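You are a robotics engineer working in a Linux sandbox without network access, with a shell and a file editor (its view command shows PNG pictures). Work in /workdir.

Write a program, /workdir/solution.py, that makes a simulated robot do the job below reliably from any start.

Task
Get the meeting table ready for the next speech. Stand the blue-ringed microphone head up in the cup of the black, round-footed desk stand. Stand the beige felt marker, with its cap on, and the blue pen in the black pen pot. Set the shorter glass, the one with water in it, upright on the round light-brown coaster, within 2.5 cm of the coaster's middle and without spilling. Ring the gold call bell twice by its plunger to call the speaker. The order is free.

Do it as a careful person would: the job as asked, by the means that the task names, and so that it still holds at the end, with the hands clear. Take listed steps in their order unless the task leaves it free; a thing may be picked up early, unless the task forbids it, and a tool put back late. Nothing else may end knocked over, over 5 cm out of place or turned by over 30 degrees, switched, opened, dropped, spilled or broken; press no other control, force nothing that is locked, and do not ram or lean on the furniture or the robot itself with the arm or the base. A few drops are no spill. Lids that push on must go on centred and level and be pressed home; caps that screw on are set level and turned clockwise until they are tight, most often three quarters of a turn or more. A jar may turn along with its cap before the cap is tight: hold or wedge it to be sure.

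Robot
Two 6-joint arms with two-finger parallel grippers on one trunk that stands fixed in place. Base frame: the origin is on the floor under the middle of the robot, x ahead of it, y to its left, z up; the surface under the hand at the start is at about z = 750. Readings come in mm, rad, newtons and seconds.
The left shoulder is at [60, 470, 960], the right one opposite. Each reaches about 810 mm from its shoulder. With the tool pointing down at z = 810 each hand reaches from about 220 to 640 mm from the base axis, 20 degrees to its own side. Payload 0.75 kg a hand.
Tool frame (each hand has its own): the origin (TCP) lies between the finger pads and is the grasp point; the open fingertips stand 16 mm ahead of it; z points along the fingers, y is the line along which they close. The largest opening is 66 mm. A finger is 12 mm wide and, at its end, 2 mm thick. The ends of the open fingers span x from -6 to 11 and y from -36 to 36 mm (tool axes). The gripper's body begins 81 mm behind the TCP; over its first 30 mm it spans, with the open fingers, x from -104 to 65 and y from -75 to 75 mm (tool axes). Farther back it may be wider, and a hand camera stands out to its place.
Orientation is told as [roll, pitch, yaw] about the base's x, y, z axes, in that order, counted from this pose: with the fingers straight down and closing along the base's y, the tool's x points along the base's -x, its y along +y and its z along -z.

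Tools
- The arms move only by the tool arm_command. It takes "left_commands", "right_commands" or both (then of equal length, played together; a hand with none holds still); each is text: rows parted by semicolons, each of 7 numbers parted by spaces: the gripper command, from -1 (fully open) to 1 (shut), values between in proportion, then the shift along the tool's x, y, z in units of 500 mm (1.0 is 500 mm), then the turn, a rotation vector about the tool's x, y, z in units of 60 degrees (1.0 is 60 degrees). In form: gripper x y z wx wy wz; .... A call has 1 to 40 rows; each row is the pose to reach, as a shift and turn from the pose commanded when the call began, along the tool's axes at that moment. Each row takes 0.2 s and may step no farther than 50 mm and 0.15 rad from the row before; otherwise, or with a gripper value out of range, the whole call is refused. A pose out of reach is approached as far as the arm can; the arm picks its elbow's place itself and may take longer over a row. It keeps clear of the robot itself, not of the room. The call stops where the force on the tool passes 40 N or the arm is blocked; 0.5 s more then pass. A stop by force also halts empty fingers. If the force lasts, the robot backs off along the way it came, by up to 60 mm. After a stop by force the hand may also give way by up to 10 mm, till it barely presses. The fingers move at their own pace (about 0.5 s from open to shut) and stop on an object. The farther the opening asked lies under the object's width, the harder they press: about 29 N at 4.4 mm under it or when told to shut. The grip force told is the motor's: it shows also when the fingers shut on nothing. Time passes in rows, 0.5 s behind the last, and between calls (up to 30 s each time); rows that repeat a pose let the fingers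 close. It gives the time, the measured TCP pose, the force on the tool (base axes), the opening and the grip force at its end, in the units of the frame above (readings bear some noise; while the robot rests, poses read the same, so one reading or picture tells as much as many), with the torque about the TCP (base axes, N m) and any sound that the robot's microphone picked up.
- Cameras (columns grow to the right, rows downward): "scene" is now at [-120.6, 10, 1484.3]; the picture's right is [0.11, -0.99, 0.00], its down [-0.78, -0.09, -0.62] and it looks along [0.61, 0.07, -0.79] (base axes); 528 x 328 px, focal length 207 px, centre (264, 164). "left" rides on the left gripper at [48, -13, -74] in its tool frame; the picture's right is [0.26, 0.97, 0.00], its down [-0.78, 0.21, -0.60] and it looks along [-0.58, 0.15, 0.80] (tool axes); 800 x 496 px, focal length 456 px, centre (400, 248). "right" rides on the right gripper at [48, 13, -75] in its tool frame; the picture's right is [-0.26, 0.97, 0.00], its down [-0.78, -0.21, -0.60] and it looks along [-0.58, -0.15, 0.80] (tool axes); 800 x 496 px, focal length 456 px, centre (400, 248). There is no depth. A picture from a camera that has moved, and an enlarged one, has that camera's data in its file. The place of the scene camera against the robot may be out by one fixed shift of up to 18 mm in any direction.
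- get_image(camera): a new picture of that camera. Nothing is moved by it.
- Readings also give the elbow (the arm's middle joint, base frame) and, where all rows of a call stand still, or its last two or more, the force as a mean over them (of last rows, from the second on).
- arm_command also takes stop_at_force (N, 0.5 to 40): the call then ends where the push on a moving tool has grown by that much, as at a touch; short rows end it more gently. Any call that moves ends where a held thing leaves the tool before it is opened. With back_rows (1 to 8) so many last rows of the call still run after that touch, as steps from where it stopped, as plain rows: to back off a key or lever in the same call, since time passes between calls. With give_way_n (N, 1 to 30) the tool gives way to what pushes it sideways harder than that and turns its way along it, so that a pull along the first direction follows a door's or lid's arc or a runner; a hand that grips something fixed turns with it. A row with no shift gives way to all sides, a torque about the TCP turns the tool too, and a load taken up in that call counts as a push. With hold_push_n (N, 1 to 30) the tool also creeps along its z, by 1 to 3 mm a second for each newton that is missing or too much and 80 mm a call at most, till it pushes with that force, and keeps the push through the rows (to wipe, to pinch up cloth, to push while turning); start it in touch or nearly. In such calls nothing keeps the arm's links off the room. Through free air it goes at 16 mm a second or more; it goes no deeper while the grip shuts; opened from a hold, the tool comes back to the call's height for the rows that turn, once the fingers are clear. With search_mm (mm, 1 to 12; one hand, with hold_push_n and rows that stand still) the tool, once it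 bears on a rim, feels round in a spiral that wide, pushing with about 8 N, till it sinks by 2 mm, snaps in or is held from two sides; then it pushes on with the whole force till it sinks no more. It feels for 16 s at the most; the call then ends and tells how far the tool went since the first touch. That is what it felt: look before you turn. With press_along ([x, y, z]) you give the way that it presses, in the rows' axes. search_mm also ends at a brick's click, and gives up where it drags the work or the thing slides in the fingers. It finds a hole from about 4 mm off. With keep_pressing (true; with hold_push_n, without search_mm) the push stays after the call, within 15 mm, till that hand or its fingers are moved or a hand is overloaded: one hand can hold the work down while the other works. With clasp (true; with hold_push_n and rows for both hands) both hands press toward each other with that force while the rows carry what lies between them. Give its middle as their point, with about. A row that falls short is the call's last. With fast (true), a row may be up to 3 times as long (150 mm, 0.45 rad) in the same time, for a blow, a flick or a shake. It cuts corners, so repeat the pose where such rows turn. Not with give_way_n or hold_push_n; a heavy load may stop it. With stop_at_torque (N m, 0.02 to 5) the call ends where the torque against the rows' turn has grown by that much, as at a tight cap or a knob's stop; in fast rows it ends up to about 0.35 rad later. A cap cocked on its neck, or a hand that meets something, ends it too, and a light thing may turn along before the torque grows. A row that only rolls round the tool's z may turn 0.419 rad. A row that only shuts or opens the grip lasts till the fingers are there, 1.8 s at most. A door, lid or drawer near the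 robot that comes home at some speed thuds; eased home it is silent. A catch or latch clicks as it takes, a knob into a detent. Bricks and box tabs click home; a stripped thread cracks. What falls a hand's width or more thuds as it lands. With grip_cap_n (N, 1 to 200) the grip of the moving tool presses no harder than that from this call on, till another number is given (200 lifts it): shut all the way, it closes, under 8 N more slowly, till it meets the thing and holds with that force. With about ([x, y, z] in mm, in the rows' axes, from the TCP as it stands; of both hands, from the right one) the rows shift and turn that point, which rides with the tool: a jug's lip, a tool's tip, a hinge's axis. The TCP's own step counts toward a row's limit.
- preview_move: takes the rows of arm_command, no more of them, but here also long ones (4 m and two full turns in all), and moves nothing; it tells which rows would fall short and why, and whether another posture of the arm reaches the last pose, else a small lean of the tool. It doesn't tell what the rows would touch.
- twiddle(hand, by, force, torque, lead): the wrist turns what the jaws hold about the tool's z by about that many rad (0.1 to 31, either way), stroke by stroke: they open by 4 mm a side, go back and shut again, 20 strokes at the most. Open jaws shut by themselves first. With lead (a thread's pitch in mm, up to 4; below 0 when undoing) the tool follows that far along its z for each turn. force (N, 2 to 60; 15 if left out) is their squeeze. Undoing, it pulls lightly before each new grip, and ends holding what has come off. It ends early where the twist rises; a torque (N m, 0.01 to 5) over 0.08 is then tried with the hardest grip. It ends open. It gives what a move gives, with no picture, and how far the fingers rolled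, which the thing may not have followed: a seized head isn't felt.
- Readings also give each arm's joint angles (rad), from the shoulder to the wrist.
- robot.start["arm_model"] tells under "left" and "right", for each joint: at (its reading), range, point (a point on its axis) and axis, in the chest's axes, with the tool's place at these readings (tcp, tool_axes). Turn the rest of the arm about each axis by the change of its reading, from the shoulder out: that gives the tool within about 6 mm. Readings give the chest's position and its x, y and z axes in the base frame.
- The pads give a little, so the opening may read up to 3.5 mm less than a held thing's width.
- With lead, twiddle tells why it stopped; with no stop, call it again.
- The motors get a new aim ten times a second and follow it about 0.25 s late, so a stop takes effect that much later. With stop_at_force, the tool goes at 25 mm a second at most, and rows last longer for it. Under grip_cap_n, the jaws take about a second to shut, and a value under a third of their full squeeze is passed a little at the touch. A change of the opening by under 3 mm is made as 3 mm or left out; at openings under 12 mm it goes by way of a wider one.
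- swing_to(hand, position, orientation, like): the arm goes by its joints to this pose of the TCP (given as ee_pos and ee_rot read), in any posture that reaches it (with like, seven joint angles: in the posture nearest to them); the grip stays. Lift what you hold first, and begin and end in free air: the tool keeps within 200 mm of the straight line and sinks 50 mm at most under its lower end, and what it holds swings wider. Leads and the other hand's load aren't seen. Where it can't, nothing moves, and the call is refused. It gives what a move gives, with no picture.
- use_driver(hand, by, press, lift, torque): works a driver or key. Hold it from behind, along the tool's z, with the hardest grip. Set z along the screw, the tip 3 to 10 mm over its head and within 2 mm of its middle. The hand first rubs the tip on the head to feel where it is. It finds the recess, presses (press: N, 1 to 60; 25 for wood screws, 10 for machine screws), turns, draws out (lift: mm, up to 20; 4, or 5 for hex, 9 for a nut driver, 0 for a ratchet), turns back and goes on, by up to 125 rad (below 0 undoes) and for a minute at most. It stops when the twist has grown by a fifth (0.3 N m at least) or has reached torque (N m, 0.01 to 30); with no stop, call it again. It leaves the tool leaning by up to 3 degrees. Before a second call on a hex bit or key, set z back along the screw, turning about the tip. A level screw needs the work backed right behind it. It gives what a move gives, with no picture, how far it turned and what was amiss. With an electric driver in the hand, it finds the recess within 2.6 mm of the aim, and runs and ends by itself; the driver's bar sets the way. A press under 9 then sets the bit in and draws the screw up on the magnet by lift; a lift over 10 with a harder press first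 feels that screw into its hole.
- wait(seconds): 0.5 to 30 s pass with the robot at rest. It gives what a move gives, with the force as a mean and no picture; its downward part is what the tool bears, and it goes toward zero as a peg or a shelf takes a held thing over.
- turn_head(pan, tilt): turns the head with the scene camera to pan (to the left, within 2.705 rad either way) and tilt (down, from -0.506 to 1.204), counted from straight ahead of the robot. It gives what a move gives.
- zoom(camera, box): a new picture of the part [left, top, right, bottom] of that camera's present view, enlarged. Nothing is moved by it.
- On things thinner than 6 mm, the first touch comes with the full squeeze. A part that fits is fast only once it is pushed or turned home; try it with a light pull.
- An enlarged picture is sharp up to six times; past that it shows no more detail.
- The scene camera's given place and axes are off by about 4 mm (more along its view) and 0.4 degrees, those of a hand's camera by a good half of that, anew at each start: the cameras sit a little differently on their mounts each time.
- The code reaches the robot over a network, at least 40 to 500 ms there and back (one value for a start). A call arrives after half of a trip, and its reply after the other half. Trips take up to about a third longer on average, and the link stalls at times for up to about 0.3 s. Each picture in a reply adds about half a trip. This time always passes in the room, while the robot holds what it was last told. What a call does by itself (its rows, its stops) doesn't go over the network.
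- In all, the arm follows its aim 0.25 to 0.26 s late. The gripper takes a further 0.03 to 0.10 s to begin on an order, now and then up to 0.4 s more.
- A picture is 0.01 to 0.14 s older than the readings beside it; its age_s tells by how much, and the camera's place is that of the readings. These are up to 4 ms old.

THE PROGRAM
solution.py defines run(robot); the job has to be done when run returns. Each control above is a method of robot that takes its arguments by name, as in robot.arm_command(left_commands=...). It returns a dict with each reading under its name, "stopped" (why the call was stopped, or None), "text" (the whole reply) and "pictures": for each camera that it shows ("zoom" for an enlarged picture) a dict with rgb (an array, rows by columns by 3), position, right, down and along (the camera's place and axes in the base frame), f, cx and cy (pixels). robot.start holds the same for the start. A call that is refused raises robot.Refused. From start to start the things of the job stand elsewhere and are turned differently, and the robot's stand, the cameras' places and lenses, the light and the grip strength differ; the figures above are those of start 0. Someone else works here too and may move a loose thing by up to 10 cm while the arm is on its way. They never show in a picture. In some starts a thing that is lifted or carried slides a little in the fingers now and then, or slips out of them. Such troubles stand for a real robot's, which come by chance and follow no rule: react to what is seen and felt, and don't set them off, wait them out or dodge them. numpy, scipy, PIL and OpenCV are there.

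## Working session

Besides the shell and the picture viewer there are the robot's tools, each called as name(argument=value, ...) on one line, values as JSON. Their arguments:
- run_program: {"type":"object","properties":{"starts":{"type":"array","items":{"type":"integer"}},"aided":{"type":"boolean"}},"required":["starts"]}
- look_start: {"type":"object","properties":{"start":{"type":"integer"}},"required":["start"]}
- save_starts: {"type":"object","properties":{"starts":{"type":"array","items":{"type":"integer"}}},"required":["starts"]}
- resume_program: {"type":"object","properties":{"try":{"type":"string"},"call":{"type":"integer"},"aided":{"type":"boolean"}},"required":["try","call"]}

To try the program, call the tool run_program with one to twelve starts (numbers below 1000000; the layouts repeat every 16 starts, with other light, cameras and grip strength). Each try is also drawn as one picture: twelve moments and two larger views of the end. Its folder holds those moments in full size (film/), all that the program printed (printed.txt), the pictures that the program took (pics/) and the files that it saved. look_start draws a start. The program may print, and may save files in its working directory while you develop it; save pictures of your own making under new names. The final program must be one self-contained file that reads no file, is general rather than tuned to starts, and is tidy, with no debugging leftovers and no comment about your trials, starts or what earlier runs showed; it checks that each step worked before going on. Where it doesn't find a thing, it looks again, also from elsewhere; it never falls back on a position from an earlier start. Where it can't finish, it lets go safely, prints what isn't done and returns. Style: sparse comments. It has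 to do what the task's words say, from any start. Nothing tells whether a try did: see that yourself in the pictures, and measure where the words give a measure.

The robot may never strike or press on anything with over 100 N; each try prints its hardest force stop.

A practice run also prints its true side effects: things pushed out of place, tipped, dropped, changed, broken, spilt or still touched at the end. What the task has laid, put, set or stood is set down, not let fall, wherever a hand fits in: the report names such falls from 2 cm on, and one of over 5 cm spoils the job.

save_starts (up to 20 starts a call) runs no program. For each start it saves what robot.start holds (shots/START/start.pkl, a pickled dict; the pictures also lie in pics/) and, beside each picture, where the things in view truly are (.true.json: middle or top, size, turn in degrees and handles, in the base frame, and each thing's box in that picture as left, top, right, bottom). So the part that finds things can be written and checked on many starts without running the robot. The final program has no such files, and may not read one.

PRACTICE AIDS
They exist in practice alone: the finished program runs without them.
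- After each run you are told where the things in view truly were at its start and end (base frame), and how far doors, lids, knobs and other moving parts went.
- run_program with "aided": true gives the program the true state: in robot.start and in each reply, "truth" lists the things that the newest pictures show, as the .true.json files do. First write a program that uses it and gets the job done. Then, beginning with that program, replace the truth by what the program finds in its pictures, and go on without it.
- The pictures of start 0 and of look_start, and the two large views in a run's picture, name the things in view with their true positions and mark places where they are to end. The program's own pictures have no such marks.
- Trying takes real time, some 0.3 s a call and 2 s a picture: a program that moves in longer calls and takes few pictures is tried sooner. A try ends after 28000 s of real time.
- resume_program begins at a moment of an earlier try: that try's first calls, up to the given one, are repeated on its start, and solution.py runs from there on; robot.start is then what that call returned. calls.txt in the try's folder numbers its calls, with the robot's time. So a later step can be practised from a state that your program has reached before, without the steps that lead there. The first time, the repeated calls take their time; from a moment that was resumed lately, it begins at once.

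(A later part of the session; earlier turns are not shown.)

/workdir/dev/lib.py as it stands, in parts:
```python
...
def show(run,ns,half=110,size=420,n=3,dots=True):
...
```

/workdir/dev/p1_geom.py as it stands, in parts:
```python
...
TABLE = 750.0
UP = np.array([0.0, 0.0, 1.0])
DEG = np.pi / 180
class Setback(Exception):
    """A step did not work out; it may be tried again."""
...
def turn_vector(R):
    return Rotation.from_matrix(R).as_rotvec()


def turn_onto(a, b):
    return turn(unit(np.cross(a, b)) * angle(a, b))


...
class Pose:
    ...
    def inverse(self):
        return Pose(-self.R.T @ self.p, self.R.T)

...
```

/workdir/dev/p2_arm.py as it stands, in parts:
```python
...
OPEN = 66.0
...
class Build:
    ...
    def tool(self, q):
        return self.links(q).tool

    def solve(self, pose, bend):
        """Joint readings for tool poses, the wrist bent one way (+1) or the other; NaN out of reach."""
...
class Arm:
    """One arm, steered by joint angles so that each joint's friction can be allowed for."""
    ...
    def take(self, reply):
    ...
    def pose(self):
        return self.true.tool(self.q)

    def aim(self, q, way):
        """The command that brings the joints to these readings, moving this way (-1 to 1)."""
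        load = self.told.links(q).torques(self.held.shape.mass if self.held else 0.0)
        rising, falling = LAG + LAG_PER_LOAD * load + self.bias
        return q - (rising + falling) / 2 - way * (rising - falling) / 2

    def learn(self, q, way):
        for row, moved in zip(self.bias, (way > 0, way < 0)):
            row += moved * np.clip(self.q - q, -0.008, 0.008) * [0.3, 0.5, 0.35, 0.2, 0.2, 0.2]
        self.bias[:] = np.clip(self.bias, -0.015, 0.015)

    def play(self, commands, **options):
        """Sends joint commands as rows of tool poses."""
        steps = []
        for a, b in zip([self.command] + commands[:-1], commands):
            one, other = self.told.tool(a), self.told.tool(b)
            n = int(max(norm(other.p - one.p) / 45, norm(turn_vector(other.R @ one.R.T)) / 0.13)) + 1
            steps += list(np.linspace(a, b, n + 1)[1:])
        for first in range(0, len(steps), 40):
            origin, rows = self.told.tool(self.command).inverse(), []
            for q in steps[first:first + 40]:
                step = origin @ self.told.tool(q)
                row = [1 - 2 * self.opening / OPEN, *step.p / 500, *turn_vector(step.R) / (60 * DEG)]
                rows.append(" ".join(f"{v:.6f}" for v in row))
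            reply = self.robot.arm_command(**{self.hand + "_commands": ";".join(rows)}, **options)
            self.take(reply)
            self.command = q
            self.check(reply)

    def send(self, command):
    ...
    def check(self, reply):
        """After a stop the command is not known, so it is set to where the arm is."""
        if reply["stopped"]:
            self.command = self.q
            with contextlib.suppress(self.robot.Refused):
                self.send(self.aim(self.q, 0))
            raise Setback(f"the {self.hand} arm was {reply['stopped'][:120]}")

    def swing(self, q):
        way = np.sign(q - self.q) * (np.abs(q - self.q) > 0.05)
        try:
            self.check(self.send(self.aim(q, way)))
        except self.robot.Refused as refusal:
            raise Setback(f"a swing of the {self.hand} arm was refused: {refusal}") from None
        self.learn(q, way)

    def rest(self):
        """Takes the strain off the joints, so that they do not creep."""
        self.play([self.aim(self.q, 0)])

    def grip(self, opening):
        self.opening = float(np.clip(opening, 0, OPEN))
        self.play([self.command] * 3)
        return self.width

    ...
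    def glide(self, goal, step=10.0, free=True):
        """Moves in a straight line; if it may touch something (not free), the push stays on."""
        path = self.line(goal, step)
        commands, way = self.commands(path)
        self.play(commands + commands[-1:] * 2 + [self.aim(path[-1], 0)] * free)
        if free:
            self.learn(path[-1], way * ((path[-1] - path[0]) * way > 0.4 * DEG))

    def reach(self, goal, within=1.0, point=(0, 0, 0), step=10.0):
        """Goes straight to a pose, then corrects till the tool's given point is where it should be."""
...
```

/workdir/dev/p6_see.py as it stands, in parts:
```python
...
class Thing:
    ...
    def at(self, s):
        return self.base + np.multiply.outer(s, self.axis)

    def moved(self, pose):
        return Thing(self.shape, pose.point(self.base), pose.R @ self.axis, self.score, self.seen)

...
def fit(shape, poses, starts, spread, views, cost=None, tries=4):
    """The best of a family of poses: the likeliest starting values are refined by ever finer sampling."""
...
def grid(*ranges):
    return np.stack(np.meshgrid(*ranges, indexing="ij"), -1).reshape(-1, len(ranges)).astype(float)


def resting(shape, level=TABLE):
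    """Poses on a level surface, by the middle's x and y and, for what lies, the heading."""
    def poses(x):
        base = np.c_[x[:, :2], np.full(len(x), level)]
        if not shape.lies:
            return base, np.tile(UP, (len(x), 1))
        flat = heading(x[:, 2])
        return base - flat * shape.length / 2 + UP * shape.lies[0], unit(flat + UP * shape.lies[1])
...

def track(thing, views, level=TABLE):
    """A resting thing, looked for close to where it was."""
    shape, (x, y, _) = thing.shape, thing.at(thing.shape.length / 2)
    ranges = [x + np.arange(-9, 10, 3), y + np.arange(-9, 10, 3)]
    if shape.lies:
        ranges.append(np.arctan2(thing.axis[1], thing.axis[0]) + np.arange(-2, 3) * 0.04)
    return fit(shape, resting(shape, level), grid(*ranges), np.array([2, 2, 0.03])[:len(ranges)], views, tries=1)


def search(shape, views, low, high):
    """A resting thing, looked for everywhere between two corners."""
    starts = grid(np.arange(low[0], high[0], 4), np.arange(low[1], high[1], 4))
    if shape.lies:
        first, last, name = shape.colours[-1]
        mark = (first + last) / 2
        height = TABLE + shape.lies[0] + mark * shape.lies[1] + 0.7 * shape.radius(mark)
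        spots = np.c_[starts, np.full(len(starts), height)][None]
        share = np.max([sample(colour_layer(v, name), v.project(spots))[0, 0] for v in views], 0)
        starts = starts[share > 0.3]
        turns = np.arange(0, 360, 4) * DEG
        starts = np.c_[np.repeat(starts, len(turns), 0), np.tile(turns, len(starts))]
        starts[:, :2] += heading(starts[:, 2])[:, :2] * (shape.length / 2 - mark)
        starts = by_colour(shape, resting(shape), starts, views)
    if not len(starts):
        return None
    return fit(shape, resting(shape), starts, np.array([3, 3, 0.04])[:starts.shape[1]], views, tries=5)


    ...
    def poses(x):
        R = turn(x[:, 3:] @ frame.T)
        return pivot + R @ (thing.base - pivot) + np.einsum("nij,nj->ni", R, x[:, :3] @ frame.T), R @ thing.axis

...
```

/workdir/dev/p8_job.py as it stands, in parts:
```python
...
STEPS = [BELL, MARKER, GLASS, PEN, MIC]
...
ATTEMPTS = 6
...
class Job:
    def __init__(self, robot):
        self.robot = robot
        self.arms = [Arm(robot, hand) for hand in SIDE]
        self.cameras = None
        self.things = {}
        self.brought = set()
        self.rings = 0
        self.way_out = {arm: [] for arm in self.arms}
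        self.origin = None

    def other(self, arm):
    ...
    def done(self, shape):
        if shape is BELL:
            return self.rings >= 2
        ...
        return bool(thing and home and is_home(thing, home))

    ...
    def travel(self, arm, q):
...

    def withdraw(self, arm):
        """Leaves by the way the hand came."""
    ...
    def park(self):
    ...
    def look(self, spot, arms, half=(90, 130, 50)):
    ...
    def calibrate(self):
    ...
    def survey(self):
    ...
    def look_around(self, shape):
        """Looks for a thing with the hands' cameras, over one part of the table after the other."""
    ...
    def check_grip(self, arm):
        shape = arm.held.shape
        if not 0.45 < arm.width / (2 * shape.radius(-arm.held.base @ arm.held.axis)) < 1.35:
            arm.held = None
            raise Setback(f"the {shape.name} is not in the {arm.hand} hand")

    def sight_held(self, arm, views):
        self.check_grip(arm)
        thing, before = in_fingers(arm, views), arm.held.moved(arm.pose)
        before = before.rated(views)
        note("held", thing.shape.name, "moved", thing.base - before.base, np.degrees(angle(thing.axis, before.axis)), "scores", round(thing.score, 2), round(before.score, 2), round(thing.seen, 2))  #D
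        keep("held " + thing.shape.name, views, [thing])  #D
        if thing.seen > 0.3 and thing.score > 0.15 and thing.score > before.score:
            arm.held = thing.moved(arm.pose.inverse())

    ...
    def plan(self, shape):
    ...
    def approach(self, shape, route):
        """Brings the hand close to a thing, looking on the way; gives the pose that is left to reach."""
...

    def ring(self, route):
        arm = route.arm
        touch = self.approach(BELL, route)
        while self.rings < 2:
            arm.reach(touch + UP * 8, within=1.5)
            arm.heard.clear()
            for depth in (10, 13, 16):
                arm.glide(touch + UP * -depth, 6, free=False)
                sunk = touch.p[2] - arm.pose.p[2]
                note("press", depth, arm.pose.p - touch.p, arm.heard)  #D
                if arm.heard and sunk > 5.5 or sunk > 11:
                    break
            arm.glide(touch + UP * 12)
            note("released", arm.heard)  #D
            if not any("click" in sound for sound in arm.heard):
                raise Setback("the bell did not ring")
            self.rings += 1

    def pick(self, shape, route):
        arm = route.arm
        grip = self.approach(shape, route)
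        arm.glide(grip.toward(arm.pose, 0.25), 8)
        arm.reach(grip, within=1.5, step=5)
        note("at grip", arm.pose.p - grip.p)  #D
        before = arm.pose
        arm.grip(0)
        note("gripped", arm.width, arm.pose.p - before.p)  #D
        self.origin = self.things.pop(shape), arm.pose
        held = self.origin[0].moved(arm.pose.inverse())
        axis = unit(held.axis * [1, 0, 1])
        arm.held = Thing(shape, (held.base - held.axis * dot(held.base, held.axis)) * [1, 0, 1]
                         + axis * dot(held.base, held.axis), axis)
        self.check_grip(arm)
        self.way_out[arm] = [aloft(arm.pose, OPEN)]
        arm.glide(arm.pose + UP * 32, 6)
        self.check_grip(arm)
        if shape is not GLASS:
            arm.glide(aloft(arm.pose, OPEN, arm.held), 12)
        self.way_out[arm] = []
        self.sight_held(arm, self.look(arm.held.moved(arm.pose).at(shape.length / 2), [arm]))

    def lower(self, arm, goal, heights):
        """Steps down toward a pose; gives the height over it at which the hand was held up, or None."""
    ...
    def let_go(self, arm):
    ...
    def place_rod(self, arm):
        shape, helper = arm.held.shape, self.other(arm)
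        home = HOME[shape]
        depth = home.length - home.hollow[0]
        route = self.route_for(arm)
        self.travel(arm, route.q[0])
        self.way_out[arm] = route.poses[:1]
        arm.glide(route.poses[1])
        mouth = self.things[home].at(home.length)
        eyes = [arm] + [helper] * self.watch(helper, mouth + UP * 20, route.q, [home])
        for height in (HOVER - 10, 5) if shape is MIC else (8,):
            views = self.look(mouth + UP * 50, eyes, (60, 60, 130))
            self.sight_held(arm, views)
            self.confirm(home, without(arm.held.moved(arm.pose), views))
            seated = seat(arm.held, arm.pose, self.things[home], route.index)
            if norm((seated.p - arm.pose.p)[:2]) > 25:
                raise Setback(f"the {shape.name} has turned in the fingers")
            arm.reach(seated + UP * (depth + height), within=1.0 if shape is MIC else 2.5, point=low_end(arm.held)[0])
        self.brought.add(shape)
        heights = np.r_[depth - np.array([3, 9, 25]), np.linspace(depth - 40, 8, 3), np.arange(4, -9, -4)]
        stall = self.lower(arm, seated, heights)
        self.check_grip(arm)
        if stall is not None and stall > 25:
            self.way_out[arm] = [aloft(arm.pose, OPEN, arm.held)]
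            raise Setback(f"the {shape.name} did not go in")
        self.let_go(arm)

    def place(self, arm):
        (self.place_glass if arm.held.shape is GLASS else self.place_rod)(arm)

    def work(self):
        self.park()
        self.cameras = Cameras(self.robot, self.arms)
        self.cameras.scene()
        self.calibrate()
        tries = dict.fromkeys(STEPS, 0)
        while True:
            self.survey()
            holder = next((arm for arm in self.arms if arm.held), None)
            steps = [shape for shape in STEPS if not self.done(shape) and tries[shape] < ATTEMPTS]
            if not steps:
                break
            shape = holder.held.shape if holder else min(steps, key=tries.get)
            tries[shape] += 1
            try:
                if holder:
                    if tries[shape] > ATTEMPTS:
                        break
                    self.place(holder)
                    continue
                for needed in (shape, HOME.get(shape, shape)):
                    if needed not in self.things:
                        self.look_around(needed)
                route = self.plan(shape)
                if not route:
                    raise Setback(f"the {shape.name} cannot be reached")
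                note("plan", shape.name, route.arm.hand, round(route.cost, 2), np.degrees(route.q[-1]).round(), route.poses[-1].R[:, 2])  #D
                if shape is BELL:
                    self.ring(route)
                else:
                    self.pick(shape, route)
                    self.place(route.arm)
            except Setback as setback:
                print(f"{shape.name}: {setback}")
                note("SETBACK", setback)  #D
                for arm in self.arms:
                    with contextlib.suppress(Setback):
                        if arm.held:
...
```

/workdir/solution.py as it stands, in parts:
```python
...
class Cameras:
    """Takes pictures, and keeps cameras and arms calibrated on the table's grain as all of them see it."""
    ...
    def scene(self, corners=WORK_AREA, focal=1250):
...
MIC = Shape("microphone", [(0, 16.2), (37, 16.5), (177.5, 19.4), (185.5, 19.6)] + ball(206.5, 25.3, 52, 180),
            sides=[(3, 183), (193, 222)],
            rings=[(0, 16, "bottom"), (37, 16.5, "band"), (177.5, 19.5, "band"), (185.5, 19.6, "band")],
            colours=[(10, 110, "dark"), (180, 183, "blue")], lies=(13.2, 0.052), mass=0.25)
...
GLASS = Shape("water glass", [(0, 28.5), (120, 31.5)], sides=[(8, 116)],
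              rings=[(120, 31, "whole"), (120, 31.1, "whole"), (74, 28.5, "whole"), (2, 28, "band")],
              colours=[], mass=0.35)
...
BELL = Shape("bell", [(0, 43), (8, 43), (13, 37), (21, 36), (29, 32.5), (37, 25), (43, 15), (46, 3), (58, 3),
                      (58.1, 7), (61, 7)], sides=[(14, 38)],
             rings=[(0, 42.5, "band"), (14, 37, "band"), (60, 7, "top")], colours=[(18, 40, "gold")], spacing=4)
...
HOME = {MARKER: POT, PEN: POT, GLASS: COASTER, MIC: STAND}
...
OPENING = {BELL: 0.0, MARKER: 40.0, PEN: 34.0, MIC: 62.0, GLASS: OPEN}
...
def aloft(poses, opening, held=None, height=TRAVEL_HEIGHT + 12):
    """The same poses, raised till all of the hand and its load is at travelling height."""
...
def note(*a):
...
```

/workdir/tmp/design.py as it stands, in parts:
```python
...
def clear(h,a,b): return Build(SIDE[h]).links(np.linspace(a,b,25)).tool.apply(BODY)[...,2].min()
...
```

View /workdir/runs/006_start0/film.png

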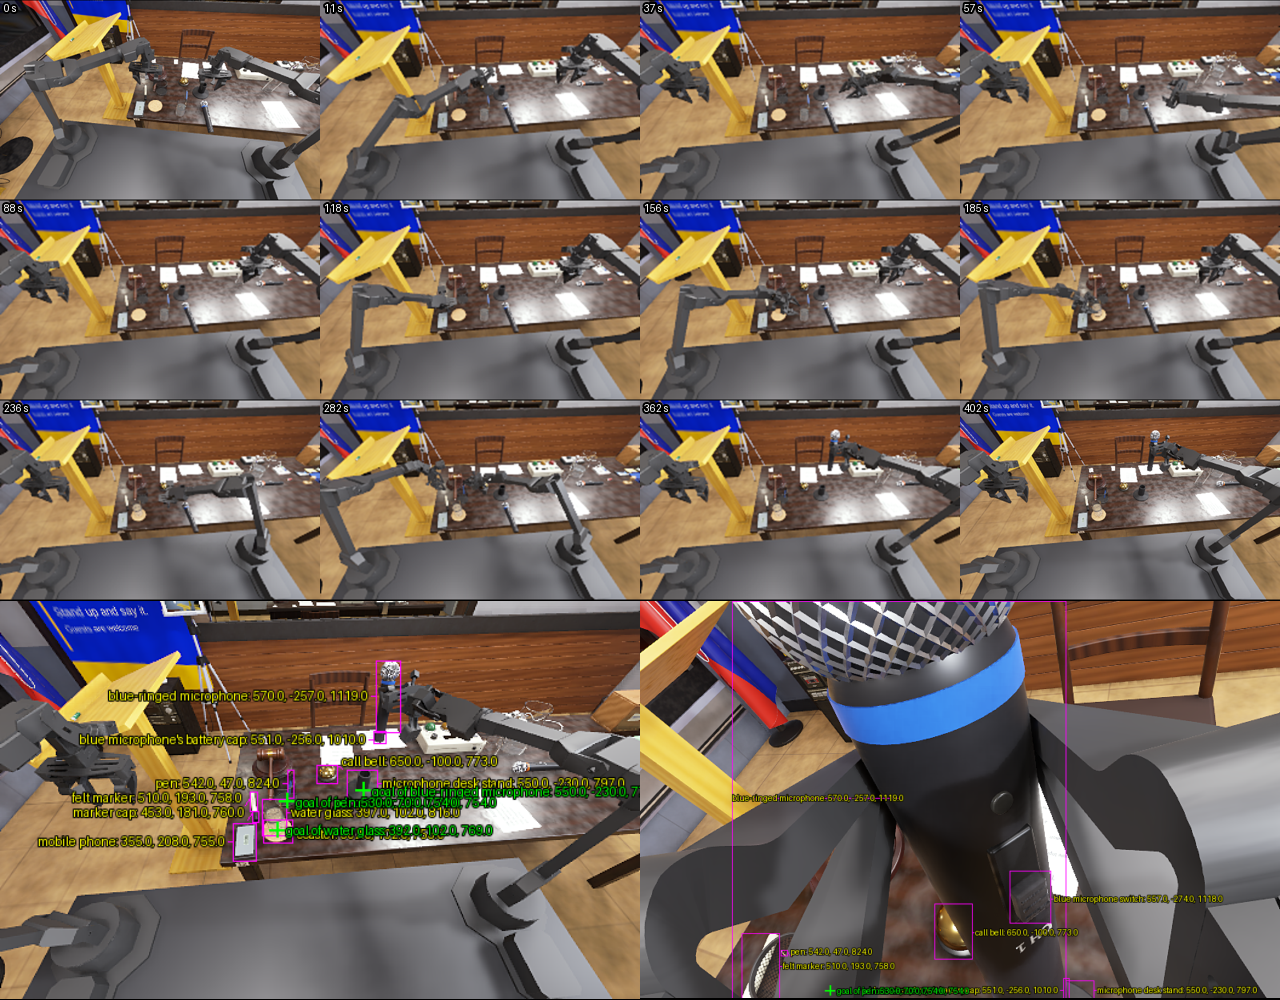

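```bash
cd /workdir; for s in 4 7; do echo == $s; grep -v -E 'locate|kept' runs/006_start$s/out.txt | cut -c1-190 | head -75; done; tail -12 runs/006_start4/calls.txt; grep -n -B3 -A3 -i refus runs/006_start4/calls.txt | head -30
```

```text
== 4
 122 c53    67s calibrated [6, 6] [-0.1 -1.4  0.2  0.5  0.6  0.2 -0.1  0.1  0.   0.1  0.2 -0.1  0.3  0.2 -0.2  0.  -0.2 -0.7 -0.8 -0.6  0.2  0.  -0.6  0.3  0.  -0.3 -0.3 -0.2  0.4  0.1 -0.9 
 139 c62    67s plan bell right 1.37 [  37.   55.   58.  -35.   28. -131.] [ 0.7  0.2 -0.7]
 160 c67    84s confirm bell [-0.1  0.3  0. ] 0.47 0.88 (array([-0.2,  0.4,  0. ]), 0.47)
 176 c72    93s confirm bell [-0.4  0.   0. ] 0.52 0.48 (array([-0.5, -0. ,  0. ]), 0.52)
 199 c80   111s     heard: click
 199 c80   111s press 10 [-0.3 -0.2 -6.7] ['click']
 202 c81   113s released ['click']
 211 c84   119s     heard: click
 211 c84   119s press 10 [ 1.8  1.2 -5.2] ['click']
 215 c85   121s press 13 [ 2.2  1.1 -6.4] ['click']
 219 c86   123s released ['click']
 252 c98   131s plan marker left 1.43 [ 46.  36. 102. -49.  33.  95.] [ 0.5  0.1 -0.9]
 279 c105  152s confirm marker [-0.2 -0.3  0. ] 0.5 1.07 (array([-0.2, -0.2,  0. ]), 0.5)
 291 c108  158s confirm marker [ 1.5 -0.7  0. ] 0.29 0.79 (array([1.4, 0.1, 0. ]), 0.29)
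 313 c115  174s at grip [ 0.3 -0.1 -0.4]
 316 c116  176s gripped 16.0 [0.5 0.  0.5]
 337 c120  183s held marker moved [-2.1 -1.9  3.8] 1.8960663138571687 scores 0.31 0.25 0.49
 337 c120  183s route 18 2.29 [ 56.  35.  85. -67.  45. -82.] [542.1  70.3 865.8] [ 0.8 -0.  -0.6]
 341 c121  183s SETBACK a swing of the left arm was refused: it found no way there; nothing moved
 363 c131  186s route 18 2.29 [ 56.  35.  85. -67.  45. -82.] [542.1  70.4 865.8] [ 0.8 -0.  -0.6]
 373 c132  186s SETBACK a swing of the left arm was refused: it found no way there; nothing moved
 394 c141  186s route 18 2.29 [ 56.  35.  85. -67.  45. -82.] [542.1  70.4 865.8] [ 0.8 -0.  -0.6]
 408 c142  186s SETBACK a swing of the left arm was refused: it found no way there; nothing moved
 427 c151  186s route 18 2.29 [ 56.  35.  85. -67.  45. -82.] [542.1  70.4 865.8] [ 0.8 -0.  -0.6]
 439 c152  186s SETBACK a swing of the left arm was refused: it found no way there; nothing moved
 461 c161  186s route 18 2.29 [ 56.  35.  85. -67.  45. -82.] [542.1  70.4 865.8] [ 0.8 -0.  -0.6]
 475 c162  186s SETBACK a swing of the left arm was refused: it found no way there; nothing moved
 495 c171  186s route 18 2.29 [ 56.  35.  85. -67.  45. -82.] [542.1  70.4 865.8] [ 0.8 -0.  -0.6]
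 509 c172  186s SETBACK a swing of the left arm was refused: it found no way there; nothing moved
 530 c181  186s end
== 7
 110 c53    57s calibrated [6, 6] [-0.4  0.2 -0.3  0.8  0.8  0.2  0.8  0.   0.  -0.4 -0.3  0.5  0.  -0.7 -0.5  0.2 -0.3  0.5  0.1 -0.7  0.6  0.2 -0.6  0.3 -0.2  0.1 -0.1  0.3 -0.8  0.4 -0.1 
 124 c62    57s plan bell right 0.82 [ 24.  50.  65.  30.  29. -41.] [ 0.5  0.5 -0.8]
 145 c67    69s confirm bell [-0.  -0.3  0. ] 0.49 0.99 (array([-0. , -0.3,  0. ]), 0.49)
 154 c70    74s confirm bell [-0.2  0.5  0. ] 0.44 1.12 (array([-0.2,  0.5,  0. ]), 0.44)
 167 c75    84s     heard: click
 167 c75    84s press 10 [ 0.8  0.1 -6.1] ['click']
 170 c76    86s released ['click']
 181 c80    94s     heard: click
 181 c80    94s press 10 [ 1.4 -0.2 -6.2] ['click']
 185 c81    96s released ['click']
 211 c93   102s plan marker left 1.67 [ 48.  42.  89. -32.  41. -99.] [ 0.4  0.1 -0.9]
 234 c98   118s confirm marker [ 0.  -0.2  0. ] 0.46 1.06 (array([ 0. , -0.2,  0. ]), 0.46)
 246 c102  125s confirm marker [-0.2 -0.2  0. ] 0.37 0.53 (array([-8.3, -1.5,  0. ]), 0.23)
 259 c106  135s at grip [0.7 0.7 0.2]
 261 c107  136s gripped 16.1 [-0.1  0.   0.4]
 282 c111  143s held marker moved [0.2 0.6 3.2] 7.632084652746639 scores 0.25 0.21 0.29
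 282 c111  143s route 135 1.84 [  20.   45.   80.   85.   63. -120.] [527.7  43.3 870.6] [-0.  -0.9 -0.4]
 319 c121  155s held marker moved [ 0.7 -0.2 -5.1] 0.17399815467410246 scores 0.41 0.3 0.77
 320 c121  155s confirm pen pot [ 0.1 -0.6  0. ] 0.42 1.44 (array([ 0.1, -0.8,  0. ]), 0.42)
 340 c124  164s lower 91.0 [ 0.9 -0.4 -0.6] 16.1
 344 c125  165s lower 85.0 [-0.1 -0.  -0.3] 16.1
 349 c126  167s lower 69.0 [-0.6  0.3  0.5] 16.1
 353 c127  169s lower 54.0 [-0.6  0.3 -1.4] 16.1
 359 c128  171s lower 31.0 [-0.4 -0.3 -1.3] 16.1
 364 c129  174s lower 8.0 [-0.4 -0.  -1.2] 16.1
 367 c130  175s lower 4.0 [ 0.3 -0.2  0.2] 16.1
 371 c131  177s lower 0.0 [ 0.1  0.2 -0.7] 16.1
 375 c132  178s lower -4.0 [1.1 0.4 0.6] 16.1
 379 c133  180s lower -8.0 [ 0.4 -1.5  4.6] 16.1
 423 c150  196s plan water glass right 0.85 [  24.   31.  112.   62.   61. -137.] [-0.4  0.7 -0.6]
 448 c156  210s confirm water glass [-0.5  0.   0. ] 0.43 1.49 (array([-0.2, -0.2,  0. ]), 0.43)
 458 c160  215s confirm water glass [-0.3  0.1  0. ] 0.35 1.76 (array([-0.1, -0.2,  0. ]), 0.35)
 473 c163  224s at grip [ 1.1 -0.8 -0.2]
 476 c164  225s gripped 60.3 [-0.1  0.2  0.5]
 487 c168  228s held water glass moved [ 0.4 -1.2  2.6] 1.885248001422375 scores 0.42 0.35 0.95
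 488 c168  228s route 45 0.8 [  32.   43.   78.   59.   69. -114.] [383.8 -22.5 821. ] [-0.4  0.7 -0.6]
 510 c172  237s held water glass moved [ 1.4 -3.4  0.3] 1.4278886540392768 scores 0.37 0.34 0.96
 511 c172  237s confirm coaster [-1.5 -0.   0. ] 0.5 0.82 (array([-0.7, -0. ,  0. ]), 0.51)
 528 c175  244s lower 8 [-0.3 -2.7 -3.7] 60.3
 533 c176  246s lower 5 [ 1.6  0.5 -1. ] 60.3
 537 c177  248s lower 2 [0.5 0.4 2.1] 60.3
 541 c178  249s lower -1 [1.5 2.2 4.3] 60.3
 583 c193  260s plan pen right 2.47 [  42.   44.   80.   -2.   51. -126.] [ 0.1 -0.  -1. ]
 610 c198  276s confirm pen [0.4 0.2 0. ] 0.4 1.23 (array([0.4, 0.2, 0. ]), 0.4)
 624 c201  281s confirm pen [3.6 9.3 0. ] 0.17 0.39 (array([3.6, 9.6, 0. ]), 0.17)
 637 c204  289s at grip [ 0.3 -0.6 -0.9]
 641 c205  291s gripped 10.8 [-0.7  0.7  0.1]
 662 c209  297s held pen moved [-24.   -2.3  62.3] 40.96026508497035 scores 0.17 0.09 0.43
 662 c209  297s SETBACK there is no way to set the pen in its place
 680 c218  297s SETBACK there is no way to set the pen in its place
 710 c227  297s SETBACK there is no way to set the pen in its place
 741 c236  297s SETBACK there is no way to set the pen in its place
 769 c245  297s SETBACK there is no way to set the pen in its place
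 796 c254  297s SETBACK there is no way to set the pen in its place
 821 c263  297s end
164 227.6 s zoom
165 228.0 s zoom
166 228.4 s zoom
167 234.9 s zoom
168 235.3 s zoom
169 235.7 s zoom
170 236.3 s zoom
171 236.7 s zoom
172 237.2 s zoom
173 237.6 s zoom
174 238.1 s zoom
175 238.5 s zoom
```

```bash
cd /workdir; grep kept runs/006_start7/out.txt | awk '{print $5,$6,$7}' | tr '\n' ';'; python -c "
exec(open('dev/lib.py').read())
show('006_start7',[16,17,18,7],half=100,size=400,n=4)"; sed -n 116,122p runs/006_start4/calls.txt; sed -n 233,250p runs/006_start0/calls.txt
```

```text
1 survey ;2 confirm bell;3 confirm bell;4 survey ;5 confirm marker;6 confirm marker;7 held marker;8 held marker;9 confirm pen;10 survey ;11 confirm water;12 confirm water;13 held water;14 held water;15 confirm coaster;16 survey ;17 confirm pen;18 confirm pen;19 held pen;20 survey ;21 survey ;22 survey ;23 survey ;24 survey ;25 survey ;116 175.7 s arm_command
117 178.8 s arm_command
118 182.6 s arm_command
119 182.8 s get_image
120 183.5 s zoom
121 186.5 s arm_command
122 186.8 s zoom
233 348.1 s zoom
234 348.4 s zoom
235 348.6 s zoom
236 350.8 s swing_to
237 351.1 s zoom
238 351.4 s zoom
239 351.7 s zoom
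240 352.0 s zoom
241 352.3 s zoom
242 352.6 s zoom
243 353.0 s zoom
244 353.3 s zoom
245 353.6 s zoom
246 361.7 s swing_to
247 362.1 s zoom
248 362.4 s zoom
249 362.7 s zoom
250 363.0 s zoom
```

View /workdir/tmp/m.png

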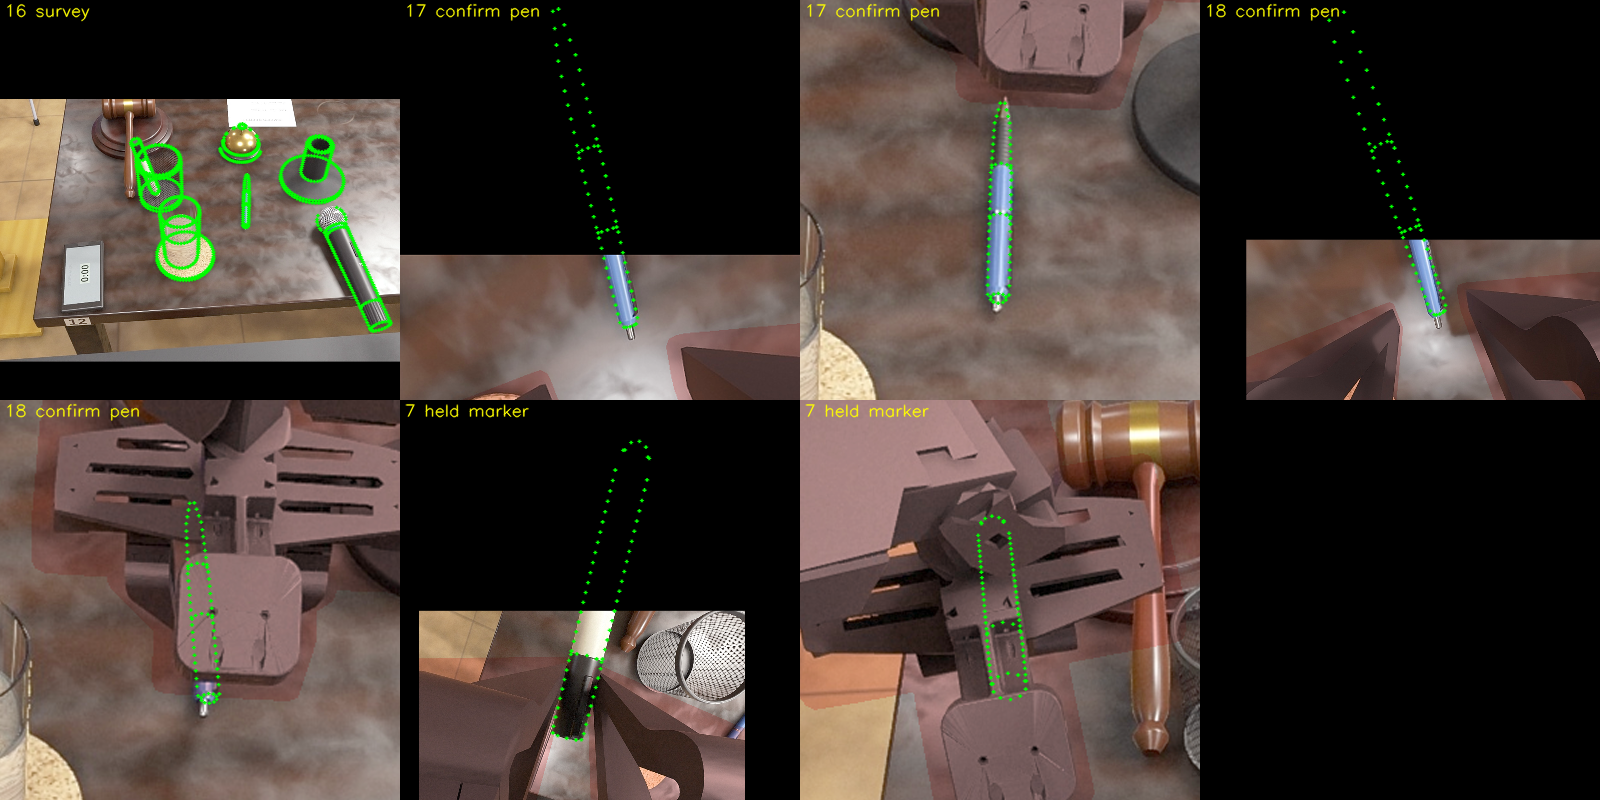

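```bash
cd /workdir; cat dev/p1_geom.py dev/p2_arm.py > solution.py; cat >> solution.py <<'EOF'

np.set_printoptions(suppress=True,precision=0,linewidth=200)
def run(robot):
    a=Arm(robot,'left');a.opening=0.0
    q0=a.q.copy();print('at',np.degrees(q0))
    def sw(q,tag):
        try:
            t0=robot.wait(seconds=.5)['time_s'];r=a.send(q);print(tag,'ok',np.degrees(a.q),round(r['time_s']-t0,1),r['stopped']);return True
        except robot.Refused as e: print(tag,'refused',np.degrees(q),str(e)[:150]);return False
    def pv(q):
        steps=np.linspace(a.q,q,30)[1:];o=a.told.tool(a.q).inverse();rows=[]
        for s in steps:
            st=o@a.told.tool(s);rows.append(' '.join(f'{v:.5f}' for v in [1,*st.p/500,*turn_vector(st.R)/(60*DEG)]))
        print('preview',robot.preview_move(left_commands=';'.join(rows))['text'][:500])
    hi=Pose(np.array([542,70,1010.]),a.told.tool(np.array([56,35,85,-67,45,-82])*DEG).R)
    print(np.degrees(a.told.solve(hi,1)))
    q=a.told.solve(hi,1)
    pv(q)
    for share in (1,.75,.5,.25):
        if sw(q0+(q-q0)*share,share): break
    sw(q,'rest')
    sw(q0,'back')
EOF
```

```text
(no output)
```

resume_program(try="006_start4", call=118)

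```text
start 4: the program ran to its end; ended at 193 s after 9 calls; force stops 0; side effects: marker/cap is still touched; picture: runs/007_start4/film.png
truly, at the start (base frame, mm): blue-ringed microphone middle [349.0, -246.0, 770.0], turned 91.0 degrees; cup of the desk stand top [550.0, -230.0, 770.0], turned 0.0 degrees; felt marker middle [511.0, 193.0, 758.0], turned -79.0 degrees; pen pot top [530.0, 70.0, 754.0], turned 0.0 degrees; pen middle [516.0, -90.0, 755.0], turned -138.0 degrees; water glass middle [391.0, -94.0, 810.0], turned 42.0 degrees; coaster middle [420.0, 66.0, 753.0], turned -3.0 degrees; mobile phone middle [355.0, 208.0, 755.0], turned 3.0 degrees; microphone desk stand middle [550.0, -230.0, 797.0], turned 0.0 degrees; phone stopwatch key middle [416.0, 211.0, 761.0], slid to -0.0 (shut 0.0, open 1.0); marker cap middle [454.0, 183.0, 760.0], turned -79.0 degrees; pen pot middle [530.0, 70.0, 799.0], turned 0.0 degrees; blue microphone's battery cap middle [240.0, -260.0, 764.0], turned 91.0 degrees; call bell middle [650.0, -100.0, 773.0], turned 0.0 degrees; wooden gavel middle [646.0, 130.0, 786.0], turned 0.0 degrees
truly, at the end (base frame, mm): blue-ringed microphone middle [349.0, -246.0, 770.0], turned 91.0 degrees; cup of the desk stand top [550.0, -230.0, 770.0], turned 0.0 degrees; felt marker middle [547.0, 77.0, 945.0], turned 169.0 degrees; pen pot top [530.0, 70.0, 754.0], turned 0.0 degrees; pen middle [516.0, -90.0, 755.0], turned -138.0 degrees; water glass middle [391.0, -94.0, 810.0], turned 42.0 degrees; coaster middle [420.0, 66.0, 753.0], turned -3.0 degrees; marker cap middle [553.0, 76.0, 1002.0], turned 169.0 degrees; pen pot middle [530.0, 70.0, 799.0], turned 0.0 degrees; wooden gavel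 middle [646.0, 130.0, 786.0], turned 0.0 degrees; sound block middle [720.0, 128.0, 764.0], turned 0.0 degrees; phone stopwatch key middle [416.0, 211.0, 761.0], slid to -0.0 (shut 0.0, open 1.0); call bell middle [651.0, -100.0, 773.0], turned 0.0 degrees; mobile phone middle [355.0, 208.0, 755.0], turned 3.0 degrees; microphone desk stand middle [550.0, -230.0, 797.0], turned 0.0 degrees; blue microphone's battery cap middle [240.0, -260.0, 764.0], turned 91.0 degrees
truly, parts that move: phone stopwatch key slides from 0 (shut) to 1 (open) mm: -0 at the start, -0 to -0 on the way, -0 at the end
at [ 45.  20.  96. -33.  50.  74.]
[  51.   33.   67.  -51.   51. -109.]
preview left hand would fall short: row 28, 29 (row 28: joint 6 at its end (1 is at the shoulder); short by 1.0 mm and 1.169 rad; another posture of the arm reaches the last pose)
1 refused [  51.   33.   67.  -51.   51. -109.] it found no way there; nothing moved
0.75 ok [ 49.  33.  74. -46.  51. -63.] 3.0 None
rest ok [  51.   33.   68.  -51.   52. -108.] 1.5 None
back refused [ 45.  20.  96. -33.  50.  74.] it found no way there; nothing moved
```

```bash
cd /workdir; cat dev/p1_geom.py dev/p2_arm.py > solution.py; cat >> solution.py <<'EOF'

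np.set_printoptions(suppress=True,precision=0,linewidth=200)
def run(robot):
    a=Arm(robot,'right');a.opening=0.0
    q0=a.q.copy();print('at',np.degrees(q0),a.pose.p)
    def sw(q,tag):
        try:
            t0=robot.wait(seconds=.5)['time_s'];r=a.send(q);print(tag,'ok',np.degrees(a.q),a.pose.p,round(r['time_s']-t0,1),r['stopped']);return True
        except robot.Refused as e: print(tag,'refused',np.degrees(q),str(e)[:150]);return False
    hi=Pose(np.array([548,-225,1055.]),a.told.tool(np.array([0,34,108,-76,-75,-143])*DEG).R)
    q=a.told.solve(hi,-1);print(np.degrees(q))
    def go(q,d):
        if not sw(q,d) and d<3:
            go((a.q+q)/2,d+1);go(q,d+1)
    go(q,0)
EOF
```

```text
(no output)
```

resume_program(try="006_start0", call=236)

```text
start 0: the program ran to its end; ended at 362 s after 10 calls; force stops 0; side effects: mic is still touched; picture: runs/008_start0/film.png
truly, at the start (base frame, mm): blue-ringed microphone middle [349.0, -246.0, 770.0], turned 91.0 degrees; cup of the desk stand top [550.0, -230.0, 770.0], turned 0.0 degrees; felt marker middle [511.0, 193.0, 758.0], turned -79.0 degrees; pen pot top [530.0, 70.0, 754.0], turned 0.0 degrees; pen middle [490.0, -121.0, 755.0], turned 177.0 degrees; water glass middle [348.0, -73.0, 810.0], turned 121.0 degrees; coaster middle [392.0, 102.0, 753.0], turned 3.0 degrees; bell plunger middle [650.0, -100.0, 809.0], slid to -0.0 (shut 0.0, open 6.0); blue microphone switch middle [347.0, -257.0, 789.0], slid to -0.0 (shut 0.0, open 10.0); blue microphone's battery cap middle [240.0, -260.0, 764.0], turned 91.0 degrees; mobile phone middle [355.0, 208.0, 755.0], turned 3.0 degrees; microphone desk stand middle [550.0, -230.0, 797.0], turned 0.0 degrees; phone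 stopwatch key middle [416.0, 211.0, 761.0], slid to -0.0 (shut 0.0, open 1.0); marker cap middle [454.0, 183.0, 760.0], turned -79.0 degrees; pen pot middle [530.0, 70.0, 799.0], turned 0.0 degrees; call bell middle [650.0, -100.0, 773.0], turned 0.0 degrees
truly, at the end (base frame, mm): blue-ringed microphone middle [545.0, -227.0, 1019.0], turned 100.0 degrees; cup of the desk stand top [550.0, -230.0, 770.0], turned 0.0 degrees; felt marker middle [510.0, 193.0, 758.0], turned -78.0 degrees; pen pot top [530.0, 70.0, 754.0], turned 0.0 degrees; pen middle [542.0, 47.0, 824.0], turned -78.0 degrees; water glass middle [397.0, 102.0, 816.0], turned 122.0 degrees; coaster middle [392.0, 102.0, 753.0], turned 3.0 degrees; blue microphone switch middle [548.0, -248.0, 1016.0], slid to -0.0 (shut 0.0, open 10.0); blue microphone's battery cap middle [542.0, -229.0, 908.0], turned 100.0 degrees; microphone desk stand middle [550.0, -230.0, 797.0], turned 0.0 degrees; call bell middle [650.0, -100.0, 773.0], turned 0.0 degrees; mobile phone middle [355.0, 208.0, 755.0], turned 3.0 degrees; pen pot middle [530.0, 70.0, 799.0], turned 0.0 degrees; phone stopwatch key middle [416.0, 211.0, 761.0], slid to -0.0 (shut 0.0, open 1.0); timing report middle [820.0, -165.0, 750.0], its own corners [[920.0, -246.0, 750.0], [930.0, -99.0, 750.0], [720.0, -84.0, 750.0], [710.0, -231.0, 750.0]], 100% lying open; marker cap middle [453.0, 181.0, 760.0], turned -78.0 degrees
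truly, parts that move: bell plunger slides from 0 (shut) to 6 (open) mm: -0 at the start, -0 to -0 on the way, -0 at the end; blue microphone switch slides from 0 (shut) to 10 (open) mm: -0 at the start, -0 to -0 on the way, -0 at the end; phone stopwatch key slides from 0 (shut) to 1 (open) mm: -0 at the start, -0 to -0 on the way, -0 at the end
at [  37.    1.  106.   -3.   63. -148.] [ 375. -242.  975.]
[   8.   21.   99.  -78.  -64. -122.]
0 refused [   8.   21.   99.  -78.  -64. -122.] it found no way there; nothing moved
1 ok [  23.   12.  102.  -32.   -0. -144.] [ 591. -248. 1038.] 2.2 None
1 refused [   8.   21.   99.  -78.  -64. -122.] it found no way there; nothing moved
2 ok [  15.   17.  102.  -56.  -32. -133.] [ 602. -232. 1056.] 1.4 None
2 ok [   8.   22.  100.  -79.  -63. -122.] [ 547. -224. 1043.] 1.5 None
```

```bash
cd /workdir; python - <<'EOF'
s=open('dev/p2_arm.py').read()
old=s[s.index('    def swing(self, q):'):s.index('    def rest(self):')]
new='''    def swing(self, q, splits=4):
        """Goes by the joints; a swing that is long or refused is made in two parts."""
        if np.abs(q - self.q).max() < (1.0 if self.held else 2.4):
            way = np.sign(q - self.q) * (np.abs(q - self.q) > 0.05)
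            with contextlib.suppress(self.robot.Refused):
                self.check(self.send(self.aim(q, way)))
                return self.learn(q, way)
        if not splits:
            raise Setback(f"the {self.hand} arm cannot swing there")
        stops = [self.q + (q - self.q) * share for share in (0.5, 0.35, 0.65)]
        self.swing(next((stop for stop in stops if abs(stop[4]) > 10 * DEG), stops[0]), splits - 1)
        self.swing(q, splits - 1)

'''
s=s.replace(old,new)
s=s.replace('''            reply = self.robot.arm_command(**{self.hand + "_commands": ";".join(rows)}, **options)
''','''            try:
                reply = self.robot.arm_command(**{self.hand + "_commands": ";".join(rows)})
            except self.robot.Refused as refusal:
                raise Setback(f"a move of the {self.hand} arm was refused: {refusal}") from None
''').replace("def play(self, commands, **options):","def play(self, commands):")
open('dev/p2_arm.py','w').write(s)

s=open('dev/p6_see.py').read()
old=s[s.index('def track('):s.index('def search(')]
new='''def track(thing, views, level=TABLE):
    """A resting thing, looked for close to where it was."""
    shape, count = thing.shape, 3 if thing.shape.lies else 2
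    old = np.array([*thing.at(shape.length / 2)[:2], np.arctan2(thing.axis[1], thing.axis[0])])[:count]
    steps = np.array([2.0, 2.0, 0.025])[:count]
    return fit(shape, resting(shape, level), old + steps * grid(*[np.arange(-4, 5)] * count), steps, views,
               cost=lambda x: 0.05 * np.log1p(((x - old) / steps) ** 2).sum(-1), tries=3)


'''
s=s.replace(old,new)
open('dev/p6_see.py','w').write(s)

s=open('dev/p8_job.py').read()
old=s[s.index('    def ring(self, route):'):s.index('    def pick(')]
new='''    def ring(self, route):
        arm = route.arm
        touch = self.approach(BELL, route)
        while self.rings < 2:
            arm.reach(touch + UP * 8, within=1.8)
            before = self.rings
            arm.heard.clear()
            try:
                for depth in (10, 13, 16):
                    arm.glide(touch + UP * -depth, 6, free=False)
                    sunk = touch.p[2] - arm.pose.p[2]
                    note("press", depth, arm.pose.p - touch.p, arm.heard)  #D
                    if (arm.heard and sunk > 5.5) or sunk > 11:
                        break
                arm.glide(touch + UP * 10)
            finally:
                self.rings += sum(sound.count("click") for sound in arm.heard)
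            if self.rings == before:
                raise Setback("the bell did not ring")

'''
s=s.replace(old,new)
s=s.replace('''        self.sight_held(arm, self.look(arm.held.moved(arm.pose).at(shape.length / 2), [arm]))
''','')
s=s.replace("thing.seen > 0.3 and thing.score > 0.15 and thing.score > before.score","thing.seen > 0.4 and thing.score > max(0.2, before.score)")
s=s.replace('''        heights = np.r_[depth - np.array([3, 9, 25]), np.linspace(depth - 40, 8, 3), np.arange(4, -9, -4)]
''','''        heights = np.r_[depth - np.array([3, 9, 22] if shape is MIC else [8]), 35, 8, np.arange(2, -15, -4)]
''')
old=s[s.index('    def place(self, arm):'):s.index('def run(robot):')]
new='''    def place(self, arm):
        (self.place_glass if arm.held.shape is GLASS else self.place_rod)(arm)

    def put_back(self, arm):
        """Sets the held thing down where it was taken from."""
        (thing, pose), held = self.origin, arm.held
        R = turn_onto(pose.R @ held.axis, thing.axis) @ pose.R
        goal = Pose(thing.base - R @ held.base, R)
        above = aloft(goal, OPEN, held)
        self.withdraw(arm)
        if thing.shape is GLASS:
            arm.glide(aloft(arm.pose, OPEN, held))
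            arm.glide(above)
        else:
            self.travel(arm, arm.true.solve(above, self.bend))
        self.lower(arm, goal, [60, 30, 12, 6, 2, -2, -6])
        self.let_go(arm)

    def attempt(self, shape, holder):
        if holder:
            return self.place(holder)
        for needed in (shape, HOME.get(shape, shape)):
            if needed not in self.things:
                self.look_around(needed)
        route = self.plan(shape)
        if not route:
            raise Setback(f"the {shape.name} cannot be reached")
        note("plan", shape.name, route.arm.hand, round(route.cost, 2), np.degrees(route.q[-1]).round(), route.poses[-1].R[:, 2])  #D
        if shape is BELL:
            return self.ring(route)
        self.pick(shape, route)
        self.place(route.arm)

    def holder(self):
        """The arm that holds something, if any; a hand that has lost its load is opened."""
        for arm in self.arms:
            if arm.held:
                with contextlib.suppress(Setback):
                    arm.rest()
                    self.check_grip(arm)
        return next((arm for arm in self.arms if arm.held), None)

    def work(self):
        self.park()
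        self.cameras = Cameras(self.robot, self.arms)
        self.cameras.scene()
        self.calibrate()
        tries, stuck = dict.fromkeys(STEPS, 0), 0
        while True:
            holder = self.holder()
            self.survey()
            steps = [shape for shape in STEPS if not self.done(shape) and tries[shape] < ATTEMPTS]
            stuck = stuck + 1 if holder else 0
            if stuck > 6 or not (steps or holder):
                return
            shape = holder.held.shape if holder else min(steps, key=lambda step: tries[step] // 2)
            tries[shape] += not holder
            try:
                if stuck > 3:
                    self.put_back(holder)
                else:
                    self.attempt(shape, holder)
            except Setback as setback:
                print(f"{shape.name}: {setback}")
                note("SETBACK", setback)  #D


'''
s=s.replace(old,new)
s=s.replace("        self.origin = self.things.pop(shape), arm.pose\n","        self.origin, self.bend = (self.things.pop(shape), arm.pose), np.sign(arm.q[4])\n")
s=s.replace("        self.origin = None\n","        self.origin = self.bend = None\n")
s=s.replace('''            arm.held = None
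            raise Setback(f"the {shape.name} is not in the {arm.hand} hand")''','''            arm.held = None
            arm.grip(OPENING[shape])
            raise Setback(f"the {shape.name} is not in the {arm.hand} hand")''')
s=s.replace('"""The arm that holds something, if any; a hand that has lost its load is opened."""','"""The arm that still holds something, if any."""')
open('dev/p8_job.py','w').write(s)
EOF
sed -n 70,77p runs/006_start7/calls.txt
cat dev/p1_geom.py dev/p2_arm.py > solution.py; cat >> solution.py <<'EOF'

np.set_printoptions(suppress=True,precision=1,linewidth=200)
def run(robot):
    a=Arm(robot,'right');a.opening=0.0
    R=a.pose.R;p0=a.pose.p
    def rows(ds): return ';'.join('1 %f %f %f 0 0 0'%tuple(R.T@np.array([0,0,d])/500) for d in ds)
    for ds in ([30,30,30,-24,-24,30,30,30,0,0],[40,40,40,-26,40,40,40,0,0]):
        r=robot.arm_command(right_commands=rows(ds),fast=True);a.take(r)
        print([l for l in r['text'].split('\n') if 'heard' in l or 'stop' in l],a.pose.p-p0)
EOF
```

```text
70 74.3 s zoom
71 76.8 s arm_command
72 78.6 s arm_command
73 80.6 s arm_command
74 82.4 s arm_command
75 84.4 s arm_command
76 86.4 s arm_command
77 88.3 s arm_command
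```

resume_program(try="006_start7", call=74)

```text
start 7: the program ran to its end; ended at 87 s after 2 calls; force stops 0; side effects: none; picture: runs/009_start7/film.png
truly, at the start (base frame, mm): blue-ringed microphone middle [349.0, -296.0, 770.0], turned 91.0 degrees; cup of the desk stand top [550.0, -280.0, 770.0], turned 0.0 degrees; felt marker middle [511.0, 143.0, 758.0], turned -79.0 degrees; pen pot top [530.0, 20.0, 754.0], turned 0.0 degrees; pen middle [501.0, -143.0, 755.0], turned -10.0 degrees; water glass middle [340.0, -173.0, 810.0], turned 51.0 degrees; coaster middle [386.0, -18.0, 753.0], turned 170.0 degrees; bell plunger middle [650.0, -150.0, 809.0], slid to -0.0 (shut 0.0, open 6.0); mobile phone middle [355.0, 158.0, 755.0], turned 3.0 degrees; phone stopwatch key middle [416.0, 161.0, 761.0], slid to -0.0 (shut 0.0, open 1.0); marker cap middle [454.0, 133.0, 760.0], turned -79.0 degrees; pen pot middle [530.0, 20.0, 799.0], turned 0.0 degrees; blue microphone's battery cap middle [240.0, -310.0, 764.0], turned 91.0 degrees; microphone desk stand middle [550.0, -280.0, 797.0], turned 0.0 degrees; wooden gavel middle [646.0, 80.0, 786.0], turned 0.0 degrees; call bell middle [650.0, -150.0, 773.0], turned 0.0 degrees
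truly, at the end (base frame, mm): blue-ringed microphone middle [349.0, -296.0, 770.0], turned 91.0 degrees; cup of the desk stand top [550.0, -280.0, 770.0], turned 0.0 degrees; felt marker middle [511.0, 143.0, 758.0], turned -79.0 degrees; pen pot top [530.0, 20.0, 754.0], turned 0.0 degrees; pen middle [501.0, -143.0, 755.0], turned -10.0 degrees; water glass middle [340.0, -173.0, 810.0], turned 51.0 degrees; coaster middle [386.0, -18.0, 753.0], turned 170.0 degrees; bell plunger middle [650.0, -150.0, 809.0], slid to -0.0 (shut 0.0, open 6.0); call bell middle [650.0, -150.0, 773.0], turned 0.0 degrees; microphone desk stand middle [550.0, -280.0, 797.0], turned 0.0 degrees; timing report middle [820.0, -215.0, 750.0], its own corners [[920.0, -296.0, 750.0], [930.0, -149.0, 750.0], [720.0, -134.0, 750.0], [710.0, -281.0, 750.0]], 100% lying open; pen pot middle [530.0, 20.0, 799.0], turned 0.0 degrees; wooden gavel middle [646.0, 80.0, 786.0], turned 0.0 degrees; sound block middle [720.0, 78.0, 764.0], turned 0.0 degrees; sugar sachet middle [930.0, -80.0, 752.0], turned 0.0 degrees; marker cap middle [454.0, 133.0, 760.0], turned -79.0 degrees
truly, parts that move: bell plunger slides from 0 (shut) to 6 (open) mm: -0 at the start, -0 to -0 on the way, -0 at the end; phone stopwatch key slides from 0 (shut) to 1 (open) mm: -0 at the start, -0 to -0 on the way, -0 at the end
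[] [ 1.4  0.6 14.9]
[] [ 1.4  0.8 17.2]
```

```bash
cd /workdir; cat dev/p1_geom.py dev/p2_arm.py > solution.py; cat >> solution.py <<'EOF'

np.set_printoptions(suppress=True,precision=1,linewidth=200)
def run(robot):
    a=Arm(robot,'right');a.opening=0.0
    R=a.pose.R;p0=a.pose.p
    def rows(ds): return ';'.join('1 %f %f %f 0 0 0'%tuple(R.T@np.array([0,0,d])/500) for d in ds)
    for ds,fast in (([30,60,60],False),([-85]*5,True),([30,60,85,85],False),([-90]*5,True),([30,30],False)):
        r=robot.arm_command(right_commands=rows(ds),fast=fast);a.take(r)
        print([l[:100] for l in r['text'].split('\n') if 'heard' in l or 'stop' in l],a.pose.p-p0)
EOF
```

```text
(no output)
```

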